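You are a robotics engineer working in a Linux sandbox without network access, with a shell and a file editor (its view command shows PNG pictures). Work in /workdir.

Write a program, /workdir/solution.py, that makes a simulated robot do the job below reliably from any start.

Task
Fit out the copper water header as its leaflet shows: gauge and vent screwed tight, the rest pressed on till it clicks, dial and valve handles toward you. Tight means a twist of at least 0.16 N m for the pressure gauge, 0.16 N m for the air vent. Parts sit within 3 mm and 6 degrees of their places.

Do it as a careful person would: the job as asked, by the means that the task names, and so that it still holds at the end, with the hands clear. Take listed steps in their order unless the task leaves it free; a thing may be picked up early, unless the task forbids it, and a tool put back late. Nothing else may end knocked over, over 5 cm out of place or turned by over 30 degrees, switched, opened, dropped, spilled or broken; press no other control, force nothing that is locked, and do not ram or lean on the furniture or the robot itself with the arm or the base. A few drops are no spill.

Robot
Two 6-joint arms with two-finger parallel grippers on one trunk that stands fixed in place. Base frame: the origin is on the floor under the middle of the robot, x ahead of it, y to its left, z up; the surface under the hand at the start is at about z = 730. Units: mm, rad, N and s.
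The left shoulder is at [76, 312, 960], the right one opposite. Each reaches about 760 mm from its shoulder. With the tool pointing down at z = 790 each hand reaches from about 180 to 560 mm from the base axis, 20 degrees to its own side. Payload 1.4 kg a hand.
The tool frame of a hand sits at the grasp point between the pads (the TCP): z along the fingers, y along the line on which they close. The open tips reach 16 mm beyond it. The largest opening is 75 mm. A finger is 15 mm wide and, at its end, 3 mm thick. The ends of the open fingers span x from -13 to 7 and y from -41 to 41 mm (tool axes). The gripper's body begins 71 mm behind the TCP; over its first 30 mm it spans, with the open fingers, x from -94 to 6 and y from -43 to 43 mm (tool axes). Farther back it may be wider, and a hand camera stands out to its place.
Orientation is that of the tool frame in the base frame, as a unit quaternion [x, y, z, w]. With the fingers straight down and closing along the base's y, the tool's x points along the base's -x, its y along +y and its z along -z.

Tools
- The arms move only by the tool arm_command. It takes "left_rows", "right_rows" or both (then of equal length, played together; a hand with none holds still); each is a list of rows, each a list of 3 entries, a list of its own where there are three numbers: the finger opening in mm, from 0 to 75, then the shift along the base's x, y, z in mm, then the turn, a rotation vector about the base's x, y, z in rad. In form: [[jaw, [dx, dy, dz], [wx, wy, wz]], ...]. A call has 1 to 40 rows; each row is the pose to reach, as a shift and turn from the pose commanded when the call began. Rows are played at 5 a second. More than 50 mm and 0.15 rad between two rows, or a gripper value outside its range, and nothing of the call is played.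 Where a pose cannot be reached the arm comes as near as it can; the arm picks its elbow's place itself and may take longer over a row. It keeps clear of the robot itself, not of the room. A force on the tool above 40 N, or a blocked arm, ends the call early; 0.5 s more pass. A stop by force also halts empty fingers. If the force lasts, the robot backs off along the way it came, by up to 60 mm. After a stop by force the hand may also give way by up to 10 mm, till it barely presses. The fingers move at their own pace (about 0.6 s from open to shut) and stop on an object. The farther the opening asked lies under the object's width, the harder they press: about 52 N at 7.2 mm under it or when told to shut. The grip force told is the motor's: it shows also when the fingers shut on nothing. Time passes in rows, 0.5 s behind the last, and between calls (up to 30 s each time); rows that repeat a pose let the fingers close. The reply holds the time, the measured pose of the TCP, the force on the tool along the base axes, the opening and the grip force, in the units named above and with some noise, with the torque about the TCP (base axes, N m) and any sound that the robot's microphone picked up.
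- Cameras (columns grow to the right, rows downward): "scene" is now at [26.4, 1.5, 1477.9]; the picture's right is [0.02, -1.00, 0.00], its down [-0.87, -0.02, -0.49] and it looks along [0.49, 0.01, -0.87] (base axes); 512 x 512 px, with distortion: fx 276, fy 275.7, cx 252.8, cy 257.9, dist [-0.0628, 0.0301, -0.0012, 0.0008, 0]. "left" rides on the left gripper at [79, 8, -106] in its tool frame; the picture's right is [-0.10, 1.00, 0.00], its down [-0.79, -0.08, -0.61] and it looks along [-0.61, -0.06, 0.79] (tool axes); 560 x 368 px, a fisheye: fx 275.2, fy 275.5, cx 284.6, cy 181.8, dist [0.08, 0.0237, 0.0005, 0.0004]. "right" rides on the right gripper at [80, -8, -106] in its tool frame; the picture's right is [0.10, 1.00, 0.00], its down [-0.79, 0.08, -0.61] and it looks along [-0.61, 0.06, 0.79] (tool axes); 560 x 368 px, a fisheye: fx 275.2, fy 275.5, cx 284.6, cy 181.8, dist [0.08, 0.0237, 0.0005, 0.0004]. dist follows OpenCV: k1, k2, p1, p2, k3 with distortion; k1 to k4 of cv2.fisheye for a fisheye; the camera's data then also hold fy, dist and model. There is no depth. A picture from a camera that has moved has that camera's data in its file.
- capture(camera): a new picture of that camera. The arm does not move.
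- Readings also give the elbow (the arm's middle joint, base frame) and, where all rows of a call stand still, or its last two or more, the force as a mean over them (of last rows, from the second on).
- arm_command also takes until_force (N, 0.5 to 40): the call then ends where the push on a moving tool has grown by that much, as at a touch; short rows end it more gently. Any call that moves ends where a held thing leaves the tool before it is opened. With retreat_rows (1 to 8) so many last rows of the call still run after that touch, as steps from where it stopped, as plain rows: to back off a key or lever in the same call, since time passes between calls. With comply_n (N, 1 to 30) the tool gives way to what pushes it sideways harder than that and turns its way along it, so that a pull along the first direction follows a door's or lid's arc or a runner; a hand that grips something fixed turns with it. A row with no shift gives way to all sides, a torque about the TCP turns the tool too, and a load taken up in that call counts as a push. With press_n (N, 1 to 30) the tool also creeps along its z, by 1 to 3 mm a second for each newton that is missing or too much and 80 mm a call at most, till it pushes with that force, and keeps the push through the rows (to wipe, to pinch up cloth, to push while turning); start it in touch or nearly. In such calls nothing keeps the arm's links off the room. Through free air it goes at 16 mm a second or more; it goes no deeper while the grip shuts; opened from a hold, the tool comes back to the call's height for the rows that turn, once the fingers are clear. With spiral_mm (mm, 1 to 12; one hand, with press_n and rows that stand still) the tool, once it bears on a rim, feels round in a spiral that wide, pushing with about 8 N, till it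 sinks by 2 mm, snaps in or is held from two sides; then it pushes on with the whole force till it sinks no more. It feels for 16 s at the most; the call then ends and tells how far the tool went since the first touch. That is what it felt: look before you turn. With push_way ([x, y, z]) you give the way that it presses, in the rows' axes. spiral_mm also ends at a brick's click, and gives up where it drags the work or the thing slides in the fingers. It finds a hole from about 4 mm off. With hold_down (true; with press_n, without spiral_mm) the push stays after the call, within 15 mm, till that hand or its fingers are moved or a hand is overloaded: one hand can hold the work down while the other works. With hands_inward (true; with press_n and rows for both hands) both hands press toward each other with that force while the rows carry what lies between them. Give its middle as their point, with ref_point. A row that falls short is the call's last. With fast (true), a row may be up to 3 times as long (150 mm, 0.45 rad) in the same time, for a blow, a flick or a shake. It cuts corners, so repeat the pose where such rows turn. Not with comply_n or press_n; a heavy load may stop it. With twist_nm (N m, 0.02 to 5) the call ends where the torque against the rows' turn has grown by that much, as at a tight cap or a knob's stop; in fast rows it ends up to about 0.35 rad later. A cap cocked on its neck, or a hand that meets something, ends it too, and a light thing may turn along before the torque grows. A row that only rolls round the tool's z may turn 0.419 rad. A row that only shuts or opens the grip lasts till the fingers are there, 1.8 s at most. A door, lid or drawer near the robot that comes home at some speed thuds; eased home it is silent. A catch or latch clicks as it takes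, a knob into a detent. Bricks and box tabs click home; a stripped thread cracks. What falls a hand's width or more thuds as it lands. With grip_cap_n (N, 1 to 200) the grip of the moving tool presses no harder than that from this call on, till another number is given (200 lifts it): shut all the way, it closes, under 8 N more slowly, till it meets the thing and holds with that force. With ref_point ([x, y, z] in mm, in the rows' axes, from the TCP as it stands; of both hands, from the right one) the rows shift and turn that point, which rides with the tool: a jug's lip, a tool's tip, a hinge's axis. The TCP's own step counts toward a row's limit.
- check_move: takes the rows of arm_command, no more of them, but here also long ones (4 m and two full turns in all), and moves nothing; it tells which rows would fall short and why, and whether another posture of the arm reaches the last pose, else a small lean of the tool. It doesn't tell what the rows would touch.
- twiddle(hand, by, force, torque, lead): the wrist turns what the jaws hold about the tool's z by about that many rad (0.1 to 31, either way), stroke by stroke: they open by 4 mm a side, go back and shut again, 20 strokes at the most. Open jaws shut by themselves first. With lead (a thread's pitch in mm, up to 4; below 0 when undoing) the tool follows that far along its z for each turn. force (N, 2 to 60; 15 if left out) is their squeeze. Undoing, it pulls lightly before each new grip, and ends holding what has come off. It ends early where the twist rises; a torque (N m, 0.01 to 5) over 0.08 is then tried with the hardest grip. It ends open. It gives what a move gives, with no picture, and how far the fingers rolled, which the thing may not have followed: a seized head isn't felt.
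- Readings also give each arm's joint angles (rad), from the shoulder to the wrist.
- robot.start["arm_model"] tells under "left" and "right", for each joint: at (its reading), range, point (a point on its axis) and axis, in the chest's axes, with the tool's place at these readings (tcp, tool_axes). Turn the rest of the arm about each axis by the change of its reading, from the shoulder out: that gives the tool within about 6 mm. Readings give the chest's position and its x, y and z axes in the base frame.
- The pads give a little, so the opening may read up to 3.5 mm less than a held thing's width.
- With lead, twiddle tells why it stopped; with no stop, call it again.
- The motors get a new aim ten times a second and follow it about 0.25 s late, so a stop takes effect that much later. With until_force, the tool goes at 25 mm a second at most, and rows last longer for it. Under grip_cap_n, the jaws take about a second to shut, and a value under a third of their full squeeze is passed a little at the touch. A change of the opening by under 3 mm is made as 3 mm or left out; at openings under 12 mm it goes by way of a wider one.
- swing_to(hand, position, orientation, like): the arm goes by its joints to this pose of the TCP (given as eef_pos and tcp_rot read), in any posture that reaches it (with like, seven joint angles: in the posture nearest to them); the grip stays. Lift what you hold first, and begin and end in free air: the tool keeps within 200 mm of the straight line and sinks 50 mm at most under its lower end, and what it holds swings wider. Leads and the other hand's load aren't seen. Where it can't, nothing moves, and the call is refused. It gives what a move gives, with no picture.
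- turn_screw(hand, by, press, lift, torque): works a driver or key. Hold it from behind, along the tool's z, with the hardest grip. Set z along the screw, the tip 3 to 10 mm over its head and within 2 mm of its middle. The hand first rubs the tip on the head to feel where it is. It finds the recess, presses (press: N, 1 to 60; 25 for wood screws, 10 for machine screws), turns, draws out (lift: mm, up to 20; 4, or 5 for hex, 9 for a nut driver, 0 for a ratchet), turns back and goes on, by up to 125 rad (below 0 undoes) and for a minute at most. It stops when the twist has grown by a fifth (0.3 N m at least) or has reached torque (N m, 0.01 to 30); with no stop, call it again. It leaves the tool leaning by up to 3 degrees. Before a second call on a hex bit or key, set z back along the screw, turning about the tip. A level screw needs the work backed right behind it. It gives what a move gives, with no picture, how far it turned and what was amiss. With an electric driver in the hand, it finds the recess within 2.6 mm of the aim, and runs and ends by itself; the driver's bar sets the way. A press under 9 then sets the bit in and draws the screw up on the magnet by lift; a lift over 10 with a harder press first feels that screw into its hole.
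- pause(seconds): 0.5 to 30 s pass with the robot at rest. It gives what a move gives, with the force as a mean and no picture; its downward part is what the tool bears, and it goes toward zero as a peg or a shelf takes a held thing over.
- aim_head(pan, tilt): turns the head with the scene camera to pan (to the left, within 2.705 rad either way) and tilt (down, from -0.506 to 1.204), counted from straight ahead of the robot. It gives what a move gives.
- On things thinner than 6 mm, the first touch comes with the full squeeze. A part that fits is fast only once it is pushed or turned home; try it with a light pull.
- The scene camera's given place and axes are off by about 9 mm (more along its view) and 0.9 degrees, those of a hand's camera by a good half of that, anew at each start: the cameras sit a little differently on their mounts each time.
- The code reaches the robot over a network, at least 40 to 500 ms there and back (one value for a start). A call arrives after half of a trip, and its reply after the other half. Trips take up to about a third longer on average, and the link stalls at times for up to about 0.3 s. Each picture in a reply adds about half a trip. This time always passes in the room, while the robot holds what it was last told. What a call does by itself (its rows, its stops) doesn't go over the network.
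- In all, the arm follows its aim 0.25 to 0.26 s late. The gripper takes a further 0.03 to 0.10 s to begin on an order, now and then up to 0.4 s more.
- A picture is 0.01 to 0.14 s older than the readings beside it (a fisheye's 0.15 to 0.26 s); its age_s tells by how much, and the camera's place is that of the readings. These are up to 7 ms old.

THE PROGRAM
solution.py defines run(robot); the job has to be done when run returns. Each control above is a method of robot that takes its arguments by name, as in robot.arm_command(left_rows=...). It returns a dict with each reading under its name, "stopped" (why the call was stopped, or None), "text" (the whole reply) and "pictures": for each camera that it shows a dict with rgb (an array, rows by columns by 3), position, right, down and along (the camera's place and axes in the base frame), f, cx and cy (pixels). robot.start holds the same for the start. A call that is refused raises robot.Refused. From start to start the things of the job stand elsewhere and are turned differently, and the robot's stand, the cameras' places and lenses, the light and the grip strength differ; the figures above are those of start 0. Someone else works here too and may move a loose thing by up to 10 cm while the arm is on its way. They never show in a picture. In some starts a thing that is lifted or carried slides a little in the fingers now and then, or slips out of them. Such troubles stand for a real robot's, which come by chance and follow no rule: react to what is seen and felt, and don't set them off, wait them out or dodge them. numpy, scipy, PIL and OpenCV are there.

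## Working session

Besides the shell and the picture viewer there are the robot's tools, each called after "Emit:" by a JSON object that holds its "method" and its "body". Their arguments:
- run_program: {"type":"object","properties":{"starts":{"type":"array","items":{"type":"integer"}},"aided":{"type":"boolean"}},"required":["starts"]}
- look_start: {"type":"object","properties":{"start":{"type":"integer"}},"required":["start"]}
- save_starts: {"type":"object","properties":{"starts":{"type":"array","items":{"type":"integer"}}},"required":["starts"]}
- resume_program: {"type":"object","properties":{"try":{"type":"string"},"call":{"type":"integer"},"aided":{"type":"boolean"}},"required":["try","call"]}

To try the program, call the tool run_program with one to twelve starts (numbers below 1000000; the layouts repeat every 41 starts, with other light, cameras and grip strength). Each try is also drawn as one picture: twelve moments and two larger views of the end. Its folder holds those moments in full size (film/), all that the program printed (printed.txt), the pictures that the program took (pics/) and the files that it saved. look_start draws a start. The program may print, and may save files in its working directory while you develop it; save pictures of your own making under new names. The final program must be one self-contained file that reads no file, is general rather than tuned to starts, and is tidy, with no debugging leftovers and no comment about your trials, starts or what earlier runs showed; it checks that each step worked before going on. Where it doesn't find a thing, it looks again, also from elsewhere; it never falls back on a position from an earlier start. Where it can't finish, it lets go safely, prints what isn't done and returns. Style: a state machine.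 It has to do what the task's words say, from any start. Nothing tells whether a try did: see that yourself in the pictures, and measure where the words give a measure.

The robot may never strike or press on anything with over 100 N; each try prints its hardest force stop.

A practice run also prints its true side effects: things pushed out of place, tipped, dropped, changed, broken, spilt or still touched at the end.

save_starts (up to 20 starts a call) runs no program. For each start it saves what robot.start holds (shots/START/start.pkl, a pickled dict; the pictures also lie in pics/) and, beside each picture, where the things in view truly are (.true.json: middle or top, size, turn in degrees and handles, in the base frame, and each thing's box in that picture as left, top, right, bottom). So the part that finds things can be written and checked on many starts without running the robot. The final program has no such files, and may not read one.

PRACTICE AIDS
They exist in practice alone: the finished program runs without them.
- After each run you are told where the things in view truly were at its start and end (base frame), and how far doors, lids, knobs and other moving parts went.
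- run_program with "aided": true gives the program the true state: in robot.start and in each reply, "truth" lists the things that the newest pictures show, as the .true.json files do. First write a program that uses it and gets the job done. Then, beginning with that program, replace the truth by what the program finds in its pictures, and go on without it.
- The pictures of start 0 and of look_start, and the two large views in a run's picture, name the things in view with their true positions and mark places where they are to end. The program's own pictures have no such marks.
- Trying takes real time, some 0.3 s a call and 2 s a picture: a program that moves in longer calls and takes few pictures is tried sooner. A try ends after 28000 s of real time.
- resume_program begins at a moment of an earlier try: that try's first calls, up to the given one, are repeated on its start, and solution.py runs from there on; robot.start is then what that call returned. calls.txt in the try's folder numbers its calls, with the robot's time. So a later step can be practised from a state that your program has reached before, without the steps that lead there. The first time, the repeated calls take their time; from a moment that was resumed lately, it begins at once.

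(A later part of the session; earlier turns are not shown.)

```bash
cd /workdir; cat src/j_workplace.py src/k_job.py
```

```text
# --------------------------------------------------------------------------
# The workplace: what is known of it, and the looks that keep this up to date.
# --------------------------------------------------------------------------

COLOURS = {"red": RED, "blue": BLUE, "white": WHITE, "orange": ORANGE}
VALVE_Y = {"orange": -75, "white": -25, "blue": 75, "red": 125}
RACK_HOLES = pose([[x, 285, 6] for x in (-95, -45, 5, 55)])
FIRM = spread_of(0.01, 1e-4)


class Part(Thing):
    """A part of the kit, the materials that give it away, and its place on the header.

    It has no pose while it isn't known where it is."""

    def __init__(self, name, shape, keys, y, z, base=None):
        super().__init__(shape, None)
        self.name, self.kind, self.keys, self.base = name, kind_of(name.split()[-1]), keys, base
        self.place = pose([0, y, z]) @ spin(EZ, np.pi)
        self.fitted = False


def kit():
    """The parts in the order of the leaflet's steps."""
    valves = [Part(c + " valve", valve_shape(COLOURS[c]), [COLOURS[c]], y, 60) for c, y in VALVE_Y.items()]
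    pipes = [Part(c + " pipe", pipe_shape(COLOURS[c]), [COLOURS[c]], y, 103, valve)
             for (c, y), valve in zip(VALVE_Y.items(), valves)]
    return [Part("air vent", vent_shape(), [BRASS], -190, 55),
            Part("pressure gauge", gauge_shape(), [BLACK, DIAL], 190, 55),
            Part("outer stop cap", cap_shape(), [BRASS], -125, 60),
            Part("inner stop cap", cap_shape(), [BRASS], 25, 60)] + valves + pipes


class Workplace:
    """The header is the anchor: once found it stays put, and the arms' errors take up the rest."""

    def __init__(self, robot):
        self.robot = robot
        self.hands = {side: Hand(robot, side) for side in SIGN}
        self.parts, self.fixed = kit(), [Thing(PLATE, np.eye(4))]
        self.header = self.leaflet = None

    def scene(self, without=None):
        held = [hand.part for hand in self.hands.values()]
        return self.fixed + [p for p in self.parts if p.pose is not None and p is not without and p not in held]

    def room(self, without=None):
        if self.header is None:
            return Room(self.fixed)
        return Room(self.scene(without)[1:] + [Thing(OTHER_KIT, self.header.pose)], self.header.pose)

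    def take(self, side):
        """A hand to work with, once the other one is out of its way."""
        for hand in self.hands.values():
            if hand.side != side and np.abs(hand.q - PARKED).max() > 0.1:
                hand.travel(self.room(), PARKED)
        return self.hands[side]

    # ---- the fixed things

    def head_view(self, pan, tilt=0.95):
        self.robot.aim_head(pan=float(pan), tilt=tilt)
        picture = self.robot.capture(camera="scene")["pictures"]["scene"]
        return View(picture, stated_pose(picture), spread_of(6, 0.6 * DEG))

    def spot_header(self, view):
        """The header as a head picture shows it, or None."""
        copper = (view.shares[..., COPPER] > 128).astype(np.uint8)
        count, blobs = cv2.connectedComponents(cv2.dilate(copper, np.ones((7, 7))))
        sizes = np.bincount(blobs[copper > 0], minlength=count)
        for blob in [b for b in np.argsort(-sizes)[:3] if sizes[b] > 150]:
            points = view.on_level(np.argwhere((blobs == blob) & (copper > 0))[:, ::-1], BENCH_Z + 45)[:, :2]
            middle = points.mean(0)
            across = np.linalg.eigh(np.cov(points.T))[1][:, 0]
            T = pose([*middle, BENCH_Z]) @ spin(EZ, heading(across * np.sign(across @ middle)))
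            T = search(lambda poses, k: view.match(HEADER, poses, 7, 8 / (k + 1)), T, T[:3, 3],
                       spread_of([10, 30, 0.01], [1e-4, 1e-4, 2 * DEG], T))[0]
            header = Thing(HEADER, T, spread_of([20, 20, 0.01], [1e-4, 1e-4, 3 * DEG]))
            refine([view], [header], [header, view], (3, 2, 2))
            share, area = view.agreement([header], header)
            if share > 0.6 and area > 9000:
                return header
        return None

    def anchor(self, header, view):
        """Settles the header and its surroundings; the leaflet stands somewhere behind it."""
        header.spread = FIRM
        x, y, yaw = grid(np.arange(100, 300, 15), np.arange(-280, 260, 15), np.arange(-20, 21, 5) * DEG)
        poses = header.pose @ pose(np.stack([x, y, 0 * x], 1)) @ spin(EZ, yaw)
        sheet = Thing(LEAFLET, poses[view.match(LEAFLET, poses, 24, 10).argmax()])
        sheet.spread = spread_of([12, 12, 0.01], [1e-4, 1e-4, 4 * DEG])
        refine([view], [header, sheet], [sheet], (8, 5, 3, 2))
        self.header, self.leaflet, sheet.spread = header, sheet, None
        self.fixed += [header, Thing(TIMBER, header.pose), sheet]

    # ---- looks with a hand's camera

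    def look(self, hand, target=None):
        """Takes a picture and corrects the arm, the held part and the loose parts in sight by it."""
        view = hand.view()
        scene = self.scene()
        distance = {p: np.linalg.norm(p.centre - view.eye) for p in scene if p in self.parts
                    and view.lens.inside(view.pixels(p.centre), -30)}
        expected = view.pose
        if np.sqrt(np.trace(view.spread[3:, 3:])) > 1.2 * DEG:
            def score(poses, k):
                return sum(view.match(t.shape, expected @ inv(poses) @ t.pose, 8, 9 / (k + 1))
                           for t in [self.header, *distance])
            view.pose = search(score, expected, view.centre, 1.5 * view.spread, 200, 7, 8)[0]
        loose = sorted((p for p in distance if not p.fitted), key=lambda p: (p is not target, distance[p]))[:4]
        if target in loose:
            target.spread = target.spread + spread_of([2, 2, 0.5], 2 * DEG)
        spreads = refine([view], scene, [view] + loose, (7, 4, 3, 2, 2), [expected] + [p.pose for p in loose])
        hand.arm.learn(hand.q, view.pose @ inv(hand.mount), spreads[0])
        for part, spread in zip(loose, spreads[1:]):
            part.spread = spread + spread_of(0.5, 0.5 * DEG)
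        return view

    def vantage(self, hand, room, target, distance, used):
        """The cost and the posture of the best look at a point; eyes used before are shunned."""
        arm, ahead = hand.arm, heading(target - shoulder(hand.side))
        azimuth, tilt, roll, aim, far = grid(ahead + np.arange(-3, 4) * 0.35, np.arange(-30, 41, 10) * DEG,
                                             [-1.2, -0.6, 0, 0.6, 1.2], np.array([16, 28]) * DEG, [0.85, 1, 1.25])
        T = tool_axes(azimuth, tilt, roll)
        ray = (T[:, :3, :3] @ np.stack([-np.sin(aim), 0 * aim, np.cos(aim)], 1)[..., None])[..., 0]
        eye = target - ray * (far * distance)[:, None]
        T[:, :3, 3] = eye - T[:, :3, :3] @ hand.mount[:3, 3]
        q, ok = arm.solve(T)
        cost = 2 * angle_between(ray, -EZ) ** 2 + 3 * np.abs(far - 1) + 0.5 * np.abs(roll) + 0.02 / np.abs(ok)
        cost += 0.3 * np.abs(azimuth - ahead) + 0.3 * np.abs(q - hand.q).max(1)
        cost += sum(3 * np.exp(-(angle_between(eye - target, e - target) / 0.4) ** 2) for e in used)
        k = np.flatnonzero((ok > 0.05) & (T[:, 2, 3] > BENCH_Z + 100))
        k = k[np.argsort(cost[k])[:200]]
        k = k[room.clearance(arm, q[k], OPEN) > 22] if len(k) else k
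        for i in k[:30]:
            if cast(self.fixed, eye[i], ray[i:i + 1])[0][0] > far[i] * distance - 30:
                return cost[i], q[i]
        return np.inf, None

    def look_at(self, target, distance=290.0, used=(), sides=tuple(SIGN)):
        """A look at a point with whichever hand can do it best, or None."""
        room = self.room()
        options = {side: self.vantage(self.hands[side], room, target, distance, used) for side in sides}
        side = min(sides, key=lambda s: options[s][0])
        if options[side][1] is None:
            return None
        hand = self.take(side)
        hand.travel(room, options[side][1], OPEN)
        return self.look(hand)

    # ---- finding loose parts

    def clues(self, part, views, near, radius):
        """A few points near which the pictures show the part's materials."""
        x, y = np.arange(BENCH_LOW[0] - 12, 270, 6.0), np.arange(BENCH_LOW[1] - 12, 380, 6.0)
        found = []
        for height in (15, 45):
            points = apply(self.header.pose, np.stack(grid(x, y, [height]), 1))
            total, weight = np.zeros(len(points)), 1.0
            for view in views:
                local = apply(inv(view.pose), points)
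                votes = [view.votes(local, key, 7) for key in part.keys]
                _, seen, far = votes[0]
                closeness = np.minimum(300 / far, 1.5) * seen
                total, weight = total + closeness * sum(np.maximum(v[0] + 0.3, 0) for v in votes), weight + closeness
            total = (total / weight * (near is None or np.linalg.norm(points - near, axis=1) < radius))
            peaks = total == cv2.dilate(total.reshape(len(x), len(y)), np.ones((7, 7))).ravel()
            found += [(total[i] * (1 if height < 20 else 0.8), points[i]) for i in np.flatnonzero(peaks & (total > 0.05))]
        clues = []
        for _, point in sorted(found, key=lambda f: -f[0]):
            if all(np.linalg.norm((point - c)[:2]) > 30 for c in clues):
                clues.append(point)
        return clues[:5]

    def guesses(self, part, clue, odd):
        """Groups of poses to try near a clue: the part's usual rests, or any odd way of lying."""
        shape, kind = part.shape, part.kind
        if odd:
            groups = np.split(pose(R=Rotation.random(480, 1).as_matrix()), 4)
        else:
            groups = [spin(EZ, circle(20)[half]) @ rest for rest in kind.rests for half in (slice(10), slice(10, 20))]
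            groups = groups[1:] if len(kind.twins) > 1 and kind.rests[0][2, 2] > 0.9 else groups
        shifts = pose(np.stack(grid(*[np.arange(-2, 3) * (11 if odd else 9)] * 2, [0]), 1) + [*clue[:2], BENCH_Z])
        for i, T in enumerate(groups):
            lowest = apply(T, shape.surface(5)[0])[..., 2].min(1)
            T = pose(-apply(T, shape.centre) * [1, 1, 0] + np.outer((14 * (i == 3) - lowest) * odd, EZ)) @ T
            yield (shifts[:, None] @ T).reshape(-1, 4, 4)

    def polish(self, part, views, room, T, spread):
        """The part fitted to the pictures from a first guess, and its score."""
        shape, scene = part.shape, self.scene(part)
        points = shape.surface(7)[0]

        def score(poses, k):
            p = apply(poses, points)
            gap = np.minimum(room.gaps(p, 0.0), p[..., 2] - BENCH_Z).min(1)
            votes = sum(v.match(shape, poses, 5 if k < 3 else 3.5, 4 / (k + 1)) for v in views)
            return votes / len(views) - 25 * np.maximum(np.abs(gap - 0.5) - 2, 0)

        thing = Thing(shape, search(score, T, apply(T, shape.centre), spread, 70, 5, 2)[0], spread)
        thing.spread = refine(views, scene + [thing], [thing], (3, 2, 2))[0] + spread_of(1, 1.5 * DEG)
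        return score(thing.pose[None], 6)[0], thing

    def find(self, part, views, near=None, radius=170.0):
        """Looks for a part in some pictures, anywhere or near a point, and tells whether it is there."""
        part.pose = None
        scene, room, options = self.scene(), self.room(), []
        flat, loose = spread_of([4, 4, 0.4], np.array([1, 1, 8]) * DEG), spread_of(4, 12 * DEG)
        for view in views:
            view.expect(scene)
        for clue in self.clues(part, views, near, radius):
            seeing = [v for v in views if v.votes(apply(inv(v.pose), clue[None]), 0, 7)[1][0]
                      and v.lens.inside(v.pixels(clue), 15) and lookup(v.shares, v.pixels(clue), ROBOT) < 0.5]
            seeing = sorted(seeing, key=lambda v: np.linalg.norm(v.eye - clue))[:3]

            def best_of(groups, count):
                scores = [sum(v.match(part.shape, poses, 8, 4) for v in seeing) for poses in groups]
                ranked = sorted(zip(scores, groups), key=lambda pair: -pair[0].max())
                return [poses[s.argmax()] for s, poses in ranked[:count] if s.max() > 0]

            def quality(thing):
                edges = np.array([support(v, scene + [thing], thing) for v in seeing])
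                faces = np.array([v.agreement(scene + [thing], thing) for v in seeing])
                return min(edges.prod(1).sum() / (edges[:, 1].sum() + 10), faces.prod(1).sum() / (faces[:, 1].sum() + 50))

            if not seeing:
                continue
            groups = list(self.guesses(part, clue, False))
            if part.kind.name == "pipe":
                groups.append(self.header.pose @ RACK_HOLES)
            fits = [self.polish(part, seeing, room, T, flat) for T in best_of(groups, 4)]
            if not fits:
                continue
            value, thing = max(fits, key=lambda fit: fit[0])
            starts = [thing.pose]
            if quality(thing) < 0.8:
                starts += best_of(list(self.guesses(part, clue, True)), 3)
            fits = [self.polish(part, seeing, room, T, loose) for T in starts]
            value, thing = max(fits + [(1.04 * value, thing)], key=lambda fit: fit[0])
            options.append((quality(thing), thing))
            if options[-1][0] > 0.75:
                break
        for view in views:
            view.expect(None)
        good, thing = max(options, key=lambda option: option[0], default=(0, None))
        part.quality = good
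        if good > 0.5:
            part.pose, part.spread = thing.pose, thing.spread
        return good > 0.5
# --------------------------------------------------------------------------
# The job
# --------------------------------------------------------------------------

class Job:
    def __init__(self, robot):
        self.world = Workplace(robot)
        self.views, self.part, self.hand = [], None, None

    def orient(self):
        """Parks the arms and finds the header with the head's camera."""
        world = self.world
        for hand in sorted(world.hands.values(), key=lambda h: h.q[0]):
            hand.travel(world.room(), PARKED, OPEN)
        ahead = world.robot.start["head pan, tilt"][0]
        for pan in ahead + np.array([0, 0.6, -0.6, 1.2, -1.2]):
            view = world.head_view(pan)
            header = world.spot_header(view)
            if header and abs(heading(header.centre) - pan) > 0.2:
                view = world.head_view(heading(header.centre))
                header = world.spot_header(view)
            if header:
                world.anchor(header, view)
                self.views = [view]
                return

    def survey(self):
        world = self.world
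        for side, y in (("left", 1), ("right", -1)):
            for x, far in ((0, 60), (-140, 90), (-140, 270), (90, 270), (110, 90)):
                view = world.look_at(apply(world.header.pose, [x, y * far, 15]), sides=(side,) if x == 0 else tuple(SIGN))
                self.views += [view] if view else []
        for part in sorted(world.parts, key=lambda p: ["valve", "gauge", "vent", "cap", "pipe"].index(p.kind.name)):
            if part.pose is None:
                world.find(part, self.views)

    def spots(self, room, count=5):
        """Free places on the bench before the header that the arms reach well."""
        x, y = grid(np.arange(-180, -70, 15), np.arange(-240, 241, 20))
        points = apply(self.world.header.pose, np.stack([x, y, 0 * x + 15], 1))
        free = room.gaps(points, 45.0)
        strain = np.stack([np.abs(np.linalg.norm((points - shoulder(s))[:, :2], axis=1) - 400) for s in SIGN], 1)
        costs, spots = np.where(free > 0, strain.min(1) + 0.4 * strain.max(1) - 4 * free, np.inf), []
        while len(spots) < count and np.isfinite(costs.min()):
            spots.append(points[costs.argmin()] - 15 * EZ)
            costs[np.linalg.norm(points - points[costs.argmin()], axis=1) < 75] = np.inf
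        return spots

    def way_in(self, hand, goal, jaw):
        """The direction from which the open fingers best come to a pose."""
        room, back = self.world.room(), -goal[:3, 2]
        ways = unit(np.array([back + EZ, back, EZ]))
        q, ok = hand.arm.solve(pose(ways[:, None] * np.array([8, 16, 30, 45])[:, None]) @ goal)
        gaps = np.where(ok > 0.01, room.clearance(hand.arm, q, jaw), -99).min(1)
        return ways[np.argmax(np.minimum(gaps, 3))]

    def take_hold(self, hand, part, grasp, width, snug=False):
        """Brings the open fingers round a part, guided by their camera, and shuts them."""
        world, jaw = self.world, jaw_for(width, snug)
        way = self.way_in(hand, part.pose @ grasp, jaw)
        hand.travel(world.room(), hand.arm.solve(pose(45 * way) @ part.pose @ grasp)[0], jaw)
        for distance in (12, 0):
            view = world.look(hand, part)
            print("  approach", support(view, world.scene(), part), deg(difference(hand.tool, part.pose @ grasp, hand.tool[:3, 3])))
            goal = pose(distance * way) @ part.pose @ grasp
            hand.glide(goal, 12)
            hand.settle(goal, 0.8 if distance == 0 else 2)
        hand.grip(0)
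        print("  width", hand.width, hand.force)
        if abs(hand.width - width + 1) > 3:
            raise Trouble("the fingers didn't get the %s" % part.name)
        hand.part, hand.grasp = part, grasp

    def bring(self, hand, goal, tolerance=0.7, tries=5):
        """Steers the held part to a pose till a picture shows it there."""
        for _ in range(tries):
            hand.glide(goal @ hand.grasp, 12)
            hand.settle(goal @ hand.grasp)
            self.world.look(hand)
            miss = difference(hand.tool @ inv(hand.grasp), goal, goal[:3, 3])
            print("  bring", deg(miss), "%.2f" % hand.sure)
            if np.linalg.norm(miss[:2]) < tolerance and abs(miss[2]) < 1.5 and np.linalg.norm(miss[3:]) < 1.5 * DEG:
                return True
        return False

    def let_go(self, hand, width):
        """Opens the fingers and draws them off the part, which stays where it is."""
        part, jaw = hand.part, jaw_for(width)
        part.pose, part.spread = hand.tool @ inv(hand.grasp), spread_of(2, 3 * DEG)
        hand.grip(jaw)
        hand.part = None
        hand.glide(pose(45 * self.way_in(hand, hand.tool, jaw)) @ hand.tool, 15)
        return self.world.look(hand, part)
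```

```bash
cd /workdir; cat rec.py build.py t/xl.py t/x1.py t/x2.py t/x3.py lv.py
```

```text
# ======== dev only ========
import pickle, os, time, sys, traceback
np.set_printoptions(precision=2, suppress=True, linewidth=170)
def snapshot(W):
    return dict(parts=[{k:v for k,v in p.__dict__.items() if k not in ('shape','kind','base')} for p in W.parts],
                hands={s:dict(arm=(h.arm.error.copy(),h.arm.spread.copy()),fingers=(h.fingers.pose,h.fingers.spread),part=h.part and W.parts.index(h.part),
                              rest={k:v for k,v in h.__dict__.items() if k not in('robot','arm','fingers','part')}) for s,h in W.hands.items()},
                header=W.header and W.header.pose, leaflet=W.leaflet and W.leaflet.pose)
def restore(W,S):
    for p,d in zip(W.parts,S['parts']): p.__dict__.update(d)
    for s,h in W.hands.items():
        d=S['hands'][s];h.arm.error,h.arm.spread=(a.copy() for a in d['arm']);h.fingers.pose,h.fingers.spread=d['fingers'];h.part=None if d['part'] is None else W.parts[d['part']];h.__dict__.update(d['rest'])
    W.fixed=W.fixed[:1]
    if S['header'] is not None:
        W.header,W.leaflet=Thing(HEADER,S['header'],FIRM),Thing(LEAFLET,S['leaflet']);W.fixed+=[W.header,Thing(TIMBER,S['header']),W.leaflet]
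def job_state(J):
    def enc(v):
        if isinstance(v,Part): return ('PART',J.world.parts.index(v))
        if isinstance(v,Hand): return ('HAND',v.side)
        if isinstance(v,list): return [enc(a) for a in v]
        if type(v).__name__=='State': return ('STATE',v.name)
        return v
    return {k:enc(v) for k,v in J.__dict__.items() if k not in('world','views')}
def job_restore(J,d):
    def dec(v):
        if isinstance(v,tuple) and v and isinstance(v[0],str) and v[0] in('PART','HAND','STATE'): return J.world.parts[v[1]] if v[0]=='PART' else J.world.hands[v[1]] if v[0]=='HAND' else State[v[1]]
        if isinstance(v,list): return [dec(a) for a in v]
        return v
    J.__dict__.update({k:dec(v) for k,v in d.items()})
def read_log(path):
    out=[]
    with open(path,'rb') as f:
        while True:
            try: out.append(pickle.load(f))
            except Exception: return out
class Rec:
    def __init__(s,robot):
        s.r=robot;s.start=robot.start;s.Refused=robot.Refused;s.n=0;s.f=open('rec.pkl','wb');s.W=None;s.last=robot.start;s.t0=time.time();s.truth={};s.pics=0
    def put(s,**k): pickle.dump(dict(n=s.n,**k),s.f);s.f.flush()
    def __getattr__(s,name):
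        def call(**k):
            before=snapshot(s.W) if name=='capture' and s.W else None
            r=getattr(s.r,name)(**k);s.n+=1;d=dict(r);d.pop('arm_model',None)
            if name=='capture':
                s.pics+=1;d['pictures']={c:dict(p,rgb=cv2.imencode('.png',p['rgb'])[1]) for c,p in r['pictures'].items()}
                s.truth=r.get('truth')
            else: s.last=r
            s.put(call=name,args=k,reply=d,before=before);return r
        return call
def mark(J,label):
    R=J.world.robot;R.put(mark=label,world=snapshot(J.world),job=job_state(J));print('[%d] %s t=%.0f real=%.0f cpu=%.0f pics=%d'%(R.n,label,R.last.get('time_s',0),time.time()-R.t0,time.process_time(),R.pics),flush=True)
_look=Workplace.look
def _look_logged(W,hand,*a,**k):
    v=_look(W,hand,*a,**k)
    if isinstance(W.robot,Rec): W.robot.put(view=v.pose,side=hand.side,world=snapshot(W))
    return v
Workplace.look=_look_logged
def begin(robot,resume=None):
    """resume = (run, call) picks up the last mark made at that call"""
    R=Rec(robot)
    if resume:
        L=read_log('/workdir/runs/%s/rec.pkl'%resume[0]);m=[e for e in L if 'mark' in e and e['n']==resume[1]][-1]
        first=L[0]['start'];R.start=first;J=Job(R);restore(J.world,m['world']);job_restore(J,m['job']);R.n=m['n']
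    else: J=Job(R)
    R.put(start={k:v for k,v in R.start.items() if k!='arm_model'});R.W=J.world
    return J
def deg(d): return np.concatenate([d[:3],d[3:]/DEG])
"""build.py final | build.py dev FILE [RUN CALL]"""
import glob,sys
src='\n\n'.join(open(f).read() for f in sorted(glob.glob('/workdir/src/*.py')))
if sys.argv[1]=='dev':
    src+=open('/workdir/rec.py').read()+'\nRESUME=%r\n'%((sys.argv[3],int(sys.argv[4])) if len(sys.argv)>3 else None,)+open(sys.argv[2]).read()
open('/workdir/solution.py','w').write(src);compile(src,'s','exec');print(len(src.splitlines()),'lines')
def tru(J,name):
    return [(t['centre'],t['yaw'],t['tilt'],t['foot_top_z']) for t in (J.world.robot.truth or {}).get('things',[]) if name in t['name']] if isinstance(J.world.robot.truth,dict) else [(t['centre'],t['yaw'],t['tilt'],t['foot_top_z']) for t in (J.world.robot.truth or []) if name in t['name']]
def rel(J,hand,part):
    return deg(difference(hand.tool@inv(hand.grasp),J.world.header.pose@part.place,apply(J.world.header.pose,part.place[:3,3])))
def fetch(J,part,leanmax=80,twins=None,sides=tuple(SIGN)):
    W=J.world;k=part.kind;allg=np.arange(len(k.grasps));place=W.header.pose@part.place;arms={s:W.hands[s].arm for s in sides}
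    while True:
        room=W.room(part)
        P={s:hold_costs(a,room,k,part.pose[None],allg,45 if k.name=='pipe' else 30) for s,a in arms.items()};F={s:hold_costs(a,room,k,place[None],allg,45,twins) for s,a in arms.items()}
        rests=np.array([pose(s)@spin(EZ,a)@r for s in J.spots(room) for r in k.rests for a in (circle(16)[:1] if len(k.twins)>1 and r[2,2]>.9 else circle(16))])
        cost,side,g,rest=plan_move(arms,room,k,{s:P[s][0][0] for s in arms},{s:F[s][0][0]+np.where((k.leans<leanmax*DEG)&(k.sights>25*DEG),.5*k.leans**2,np.inf) for s in arms},rests)
        print('plan',part.name,cost,side,g,k.leans[g]/DEG,k.widths[g],k.plain[g],rest is not None and (rest[:3,3],rest[:3,2]))
        hand=W.take(side);grasp=inv(part.pose)@P[side][1][0,g]
        J.take_hold(hand,part,grasp,k.widths[g])
        hand.glide(raised(hand.tool,35),12);W.look(hand);print('held',deg(difference(hand.grasp,grasp,hand.grasp[:3,3])),hand.sure,tru(J,part.name))
        goal=(F[side][1][0,g] if rest is None else hold_costs(hand.arm,room,k,rest[None],[g])[1][0,0])@inv(grasp)
        hand.travel(W.room(),hand.arm.solve(raised(goal,40 if rest is None else 25)@hand.grasp)[0]);W.look(hand)
        if rest is None: return hand,goal
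        hand.glide(goal@hand.grasp,8);hand.settle(goal@hand.grasp);print(' down',hand.force)
        v=J.let_go(hand,k.widths[g]);print(' put',support(v,W.scene(),part),deg(difference(part.pose,goal,part.centre)),tru(J,part.name))
def from_above(J,part,side,height,pad,roll=0.,width=31.8,az=None,tilt=0.):
    W=J.world;hand=W.take(side);p=apply(part.pose,[0,0,height]);az=heading(p-shoulder(side)) if az is None else az
    T=pose(p)@tool_axes(az,tilt,roll)@pose([-pad[0],0,-pad[1]]);J.take_hold(hand,part,inv(part.pose)@T,width);return hand
def about(hand,centre,angle,drop=0.,n=None):
    n=n or 1+int(abs(angle)/.14);k=np.arange(1,n+1)/n
    return nudge(np.outer(k,[0,0,-drop]),np.outer(k,[0,0,angle]),centre)@hand.tool
def run(robot):
    J=begin(robot,RESUME);J.orient();mark(J,'oriented');J.survey();mark(J,'surveyed')
    print([(p.name,round(float(p.quality),2)) for p in J.world.parts])
exec(open('/workdir/t/xl.py').read())
def run(robot):
    J=begin(robot,RESUME);W=J.world;part=W.parts[0];hand=W.hands['right'];c=apply(W.header.pose,[0,-190,0]);T0=hand.tool;T0[:2,3]=c[:2];T0[:3,:3]=frame_along(-EZ,T0[:3,0])
    for stroke in range(5):
        for i in range(9):
            k=(i+np.arange(1,4)/3)*20*DEG;ok=hand.play(forward('right',hand.arm.solve(T0@pose(np.outer(k*1.4/6.28+.5,EZ))@spin(EZ,k))[0][[0,1,2,2]]),twist_nm=1.0)
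            hot=hand.moment[2]>.11
            if i==8 or hot or not ok: W.robot.capture(camera='right')
            print(stroke,i,ok,'z %.1f'%hand.tool[2,3],hand.force,hand.moment,hand.sounds,'lag %.1f'%(rotvec_of(hand.aim@inv(hand.reading))[2]/DEG),tru(J,'vent') if i==8 or hot or not ok else '')
            if not ok or hand.sounds: mark(J,'stopped');return
        T0=raised(T0,-.7);hand.grip(42);hand.play(forward('right',hand.arm.solve(T0@spin(EZ,np.r_[8:-1:-1,0]*20*DEG))[0]));hand.grip(0);mark(J,'stroke')
def run(robot):
    R=Rec(robot);h=Hand(R,'right');rng=np.random.default_rng(0);out=[];side='right'
    while len(out)<330:
        p=np.array([rng.uniform(120,330),rng.uniform(-600,230),rng.uniform(745,900)])
        T=pose(p)@tool_axes(rng.uniform(-3,3),rng.uniform(0,1.4),0)@spin(EZ,rng.uniform(-3.2,3.2))
        if abs(T[2,1])>.5: continue
        d=unit(np.array([1,0,rng.choice([0,0,1])*1.]))
        Ts=pose(np.arange(20,-1,-1)[:,None]*3*d)@T;q,ok=inverse(side,Ts)
        if ok.min()<.03: continue
        g=body_gap(side,q,45)
        if not(g[0]>35 and g[-1]<0): continue
        if apply(T,hand_balls(45)[:,:3])[:,2].min()<735: continue
        mid=inverse(side,pose([70,0,60])@Ts[0])
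        if mid[1]<.03: continue
        qs=np.vstack([np.linspace(h.q,mid[0],12)[1:],np.linspace(mid[0],q[0],4)[1:-1],q])
        if body_gap(side,qs[:13],45).min()<35: continue
        m=difference(forward(side,qs),h.aim,h.aim[:3,3])
        try: r=robot.check_move(right_rows=[[45.,a[:3].tolist(),a[3:].tolist()] for a in m])
        except Exception as e: print(e);continue
        out.append((qs,r.get('right hand would fall short')))
        if len(out)<4: print(r['text'][:600])
    pickle.dump(out,open('body.pkl','wb'))
"""lv.py RUN cols scale n... [f] [p] [c=l,t,r,b]: looks (by call number) with overlay; f = use final parts; p = painted; r = raw"""
from lib import *
L=reclog(sys.argv[1]);K=looks(L);cols,sc=int(sys.argv[2]),float(sys.argv[3]);A=sys.argv[4:];ns=[int(a) for a in A if a.isdigit()]
for a in A:
    if '-' in a and a[0].isdigit(): lo,hi=map(int,a.split('-'));ns+=list(range(lo,hi+1))
crop=[list(map(int,a[2:].split(','))) for a in A if a.startswith('c=')]
last=[e['world'] for e in L if 'world' in e][-1];ims=[]
for k in K:
    if ns and k['n'] not in ns or (k['side']=='scene' and not ns): continue
    W=world_of(L,k['after'] or k['before']);p=pic_of(k['e'])
    if 'f' in A:
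        for q,d in zip(W.parts,last['parts']): q.__dict__.update(d)
    v=cam_of(W,k,p);scene=W.scene();h=W.hands.get(k['side'])
    if h and h.part: scene=scene+[Thing(h.part.shape,v.pose@h.fingers.pose@inv(h.grasp))]
    rgb=paint(material_shares(p['rgb'])) if 'p' in A else p['rgb']
    im=cv2.resize(rgb,None,fx=sc,fy=sc,interpolation=cv2.INTER_CUBIC)
    if 'r' not in A and len(scene)>1:
        px=v.contour(scene,scene[1:])[2];q=np.rint((px+.5)*sc-.5).astype(int);im[q[:,1],q[:,0]]=(0,255,0)
    if h: im=np.ascontiguousarray(im[::-1,::-1])
    if crop: l,t,r,b=(int(c*sc) for c in crop[0]);im=np.ascontiguousarray(im[t:b,l:r])
    cv2.putText(im,'%d %s'%(k['n'],k['side'][0]),(5,20),0,.7,(255,0,255),2);ims.append(im)
montage(ims,cols,'a',False)
```

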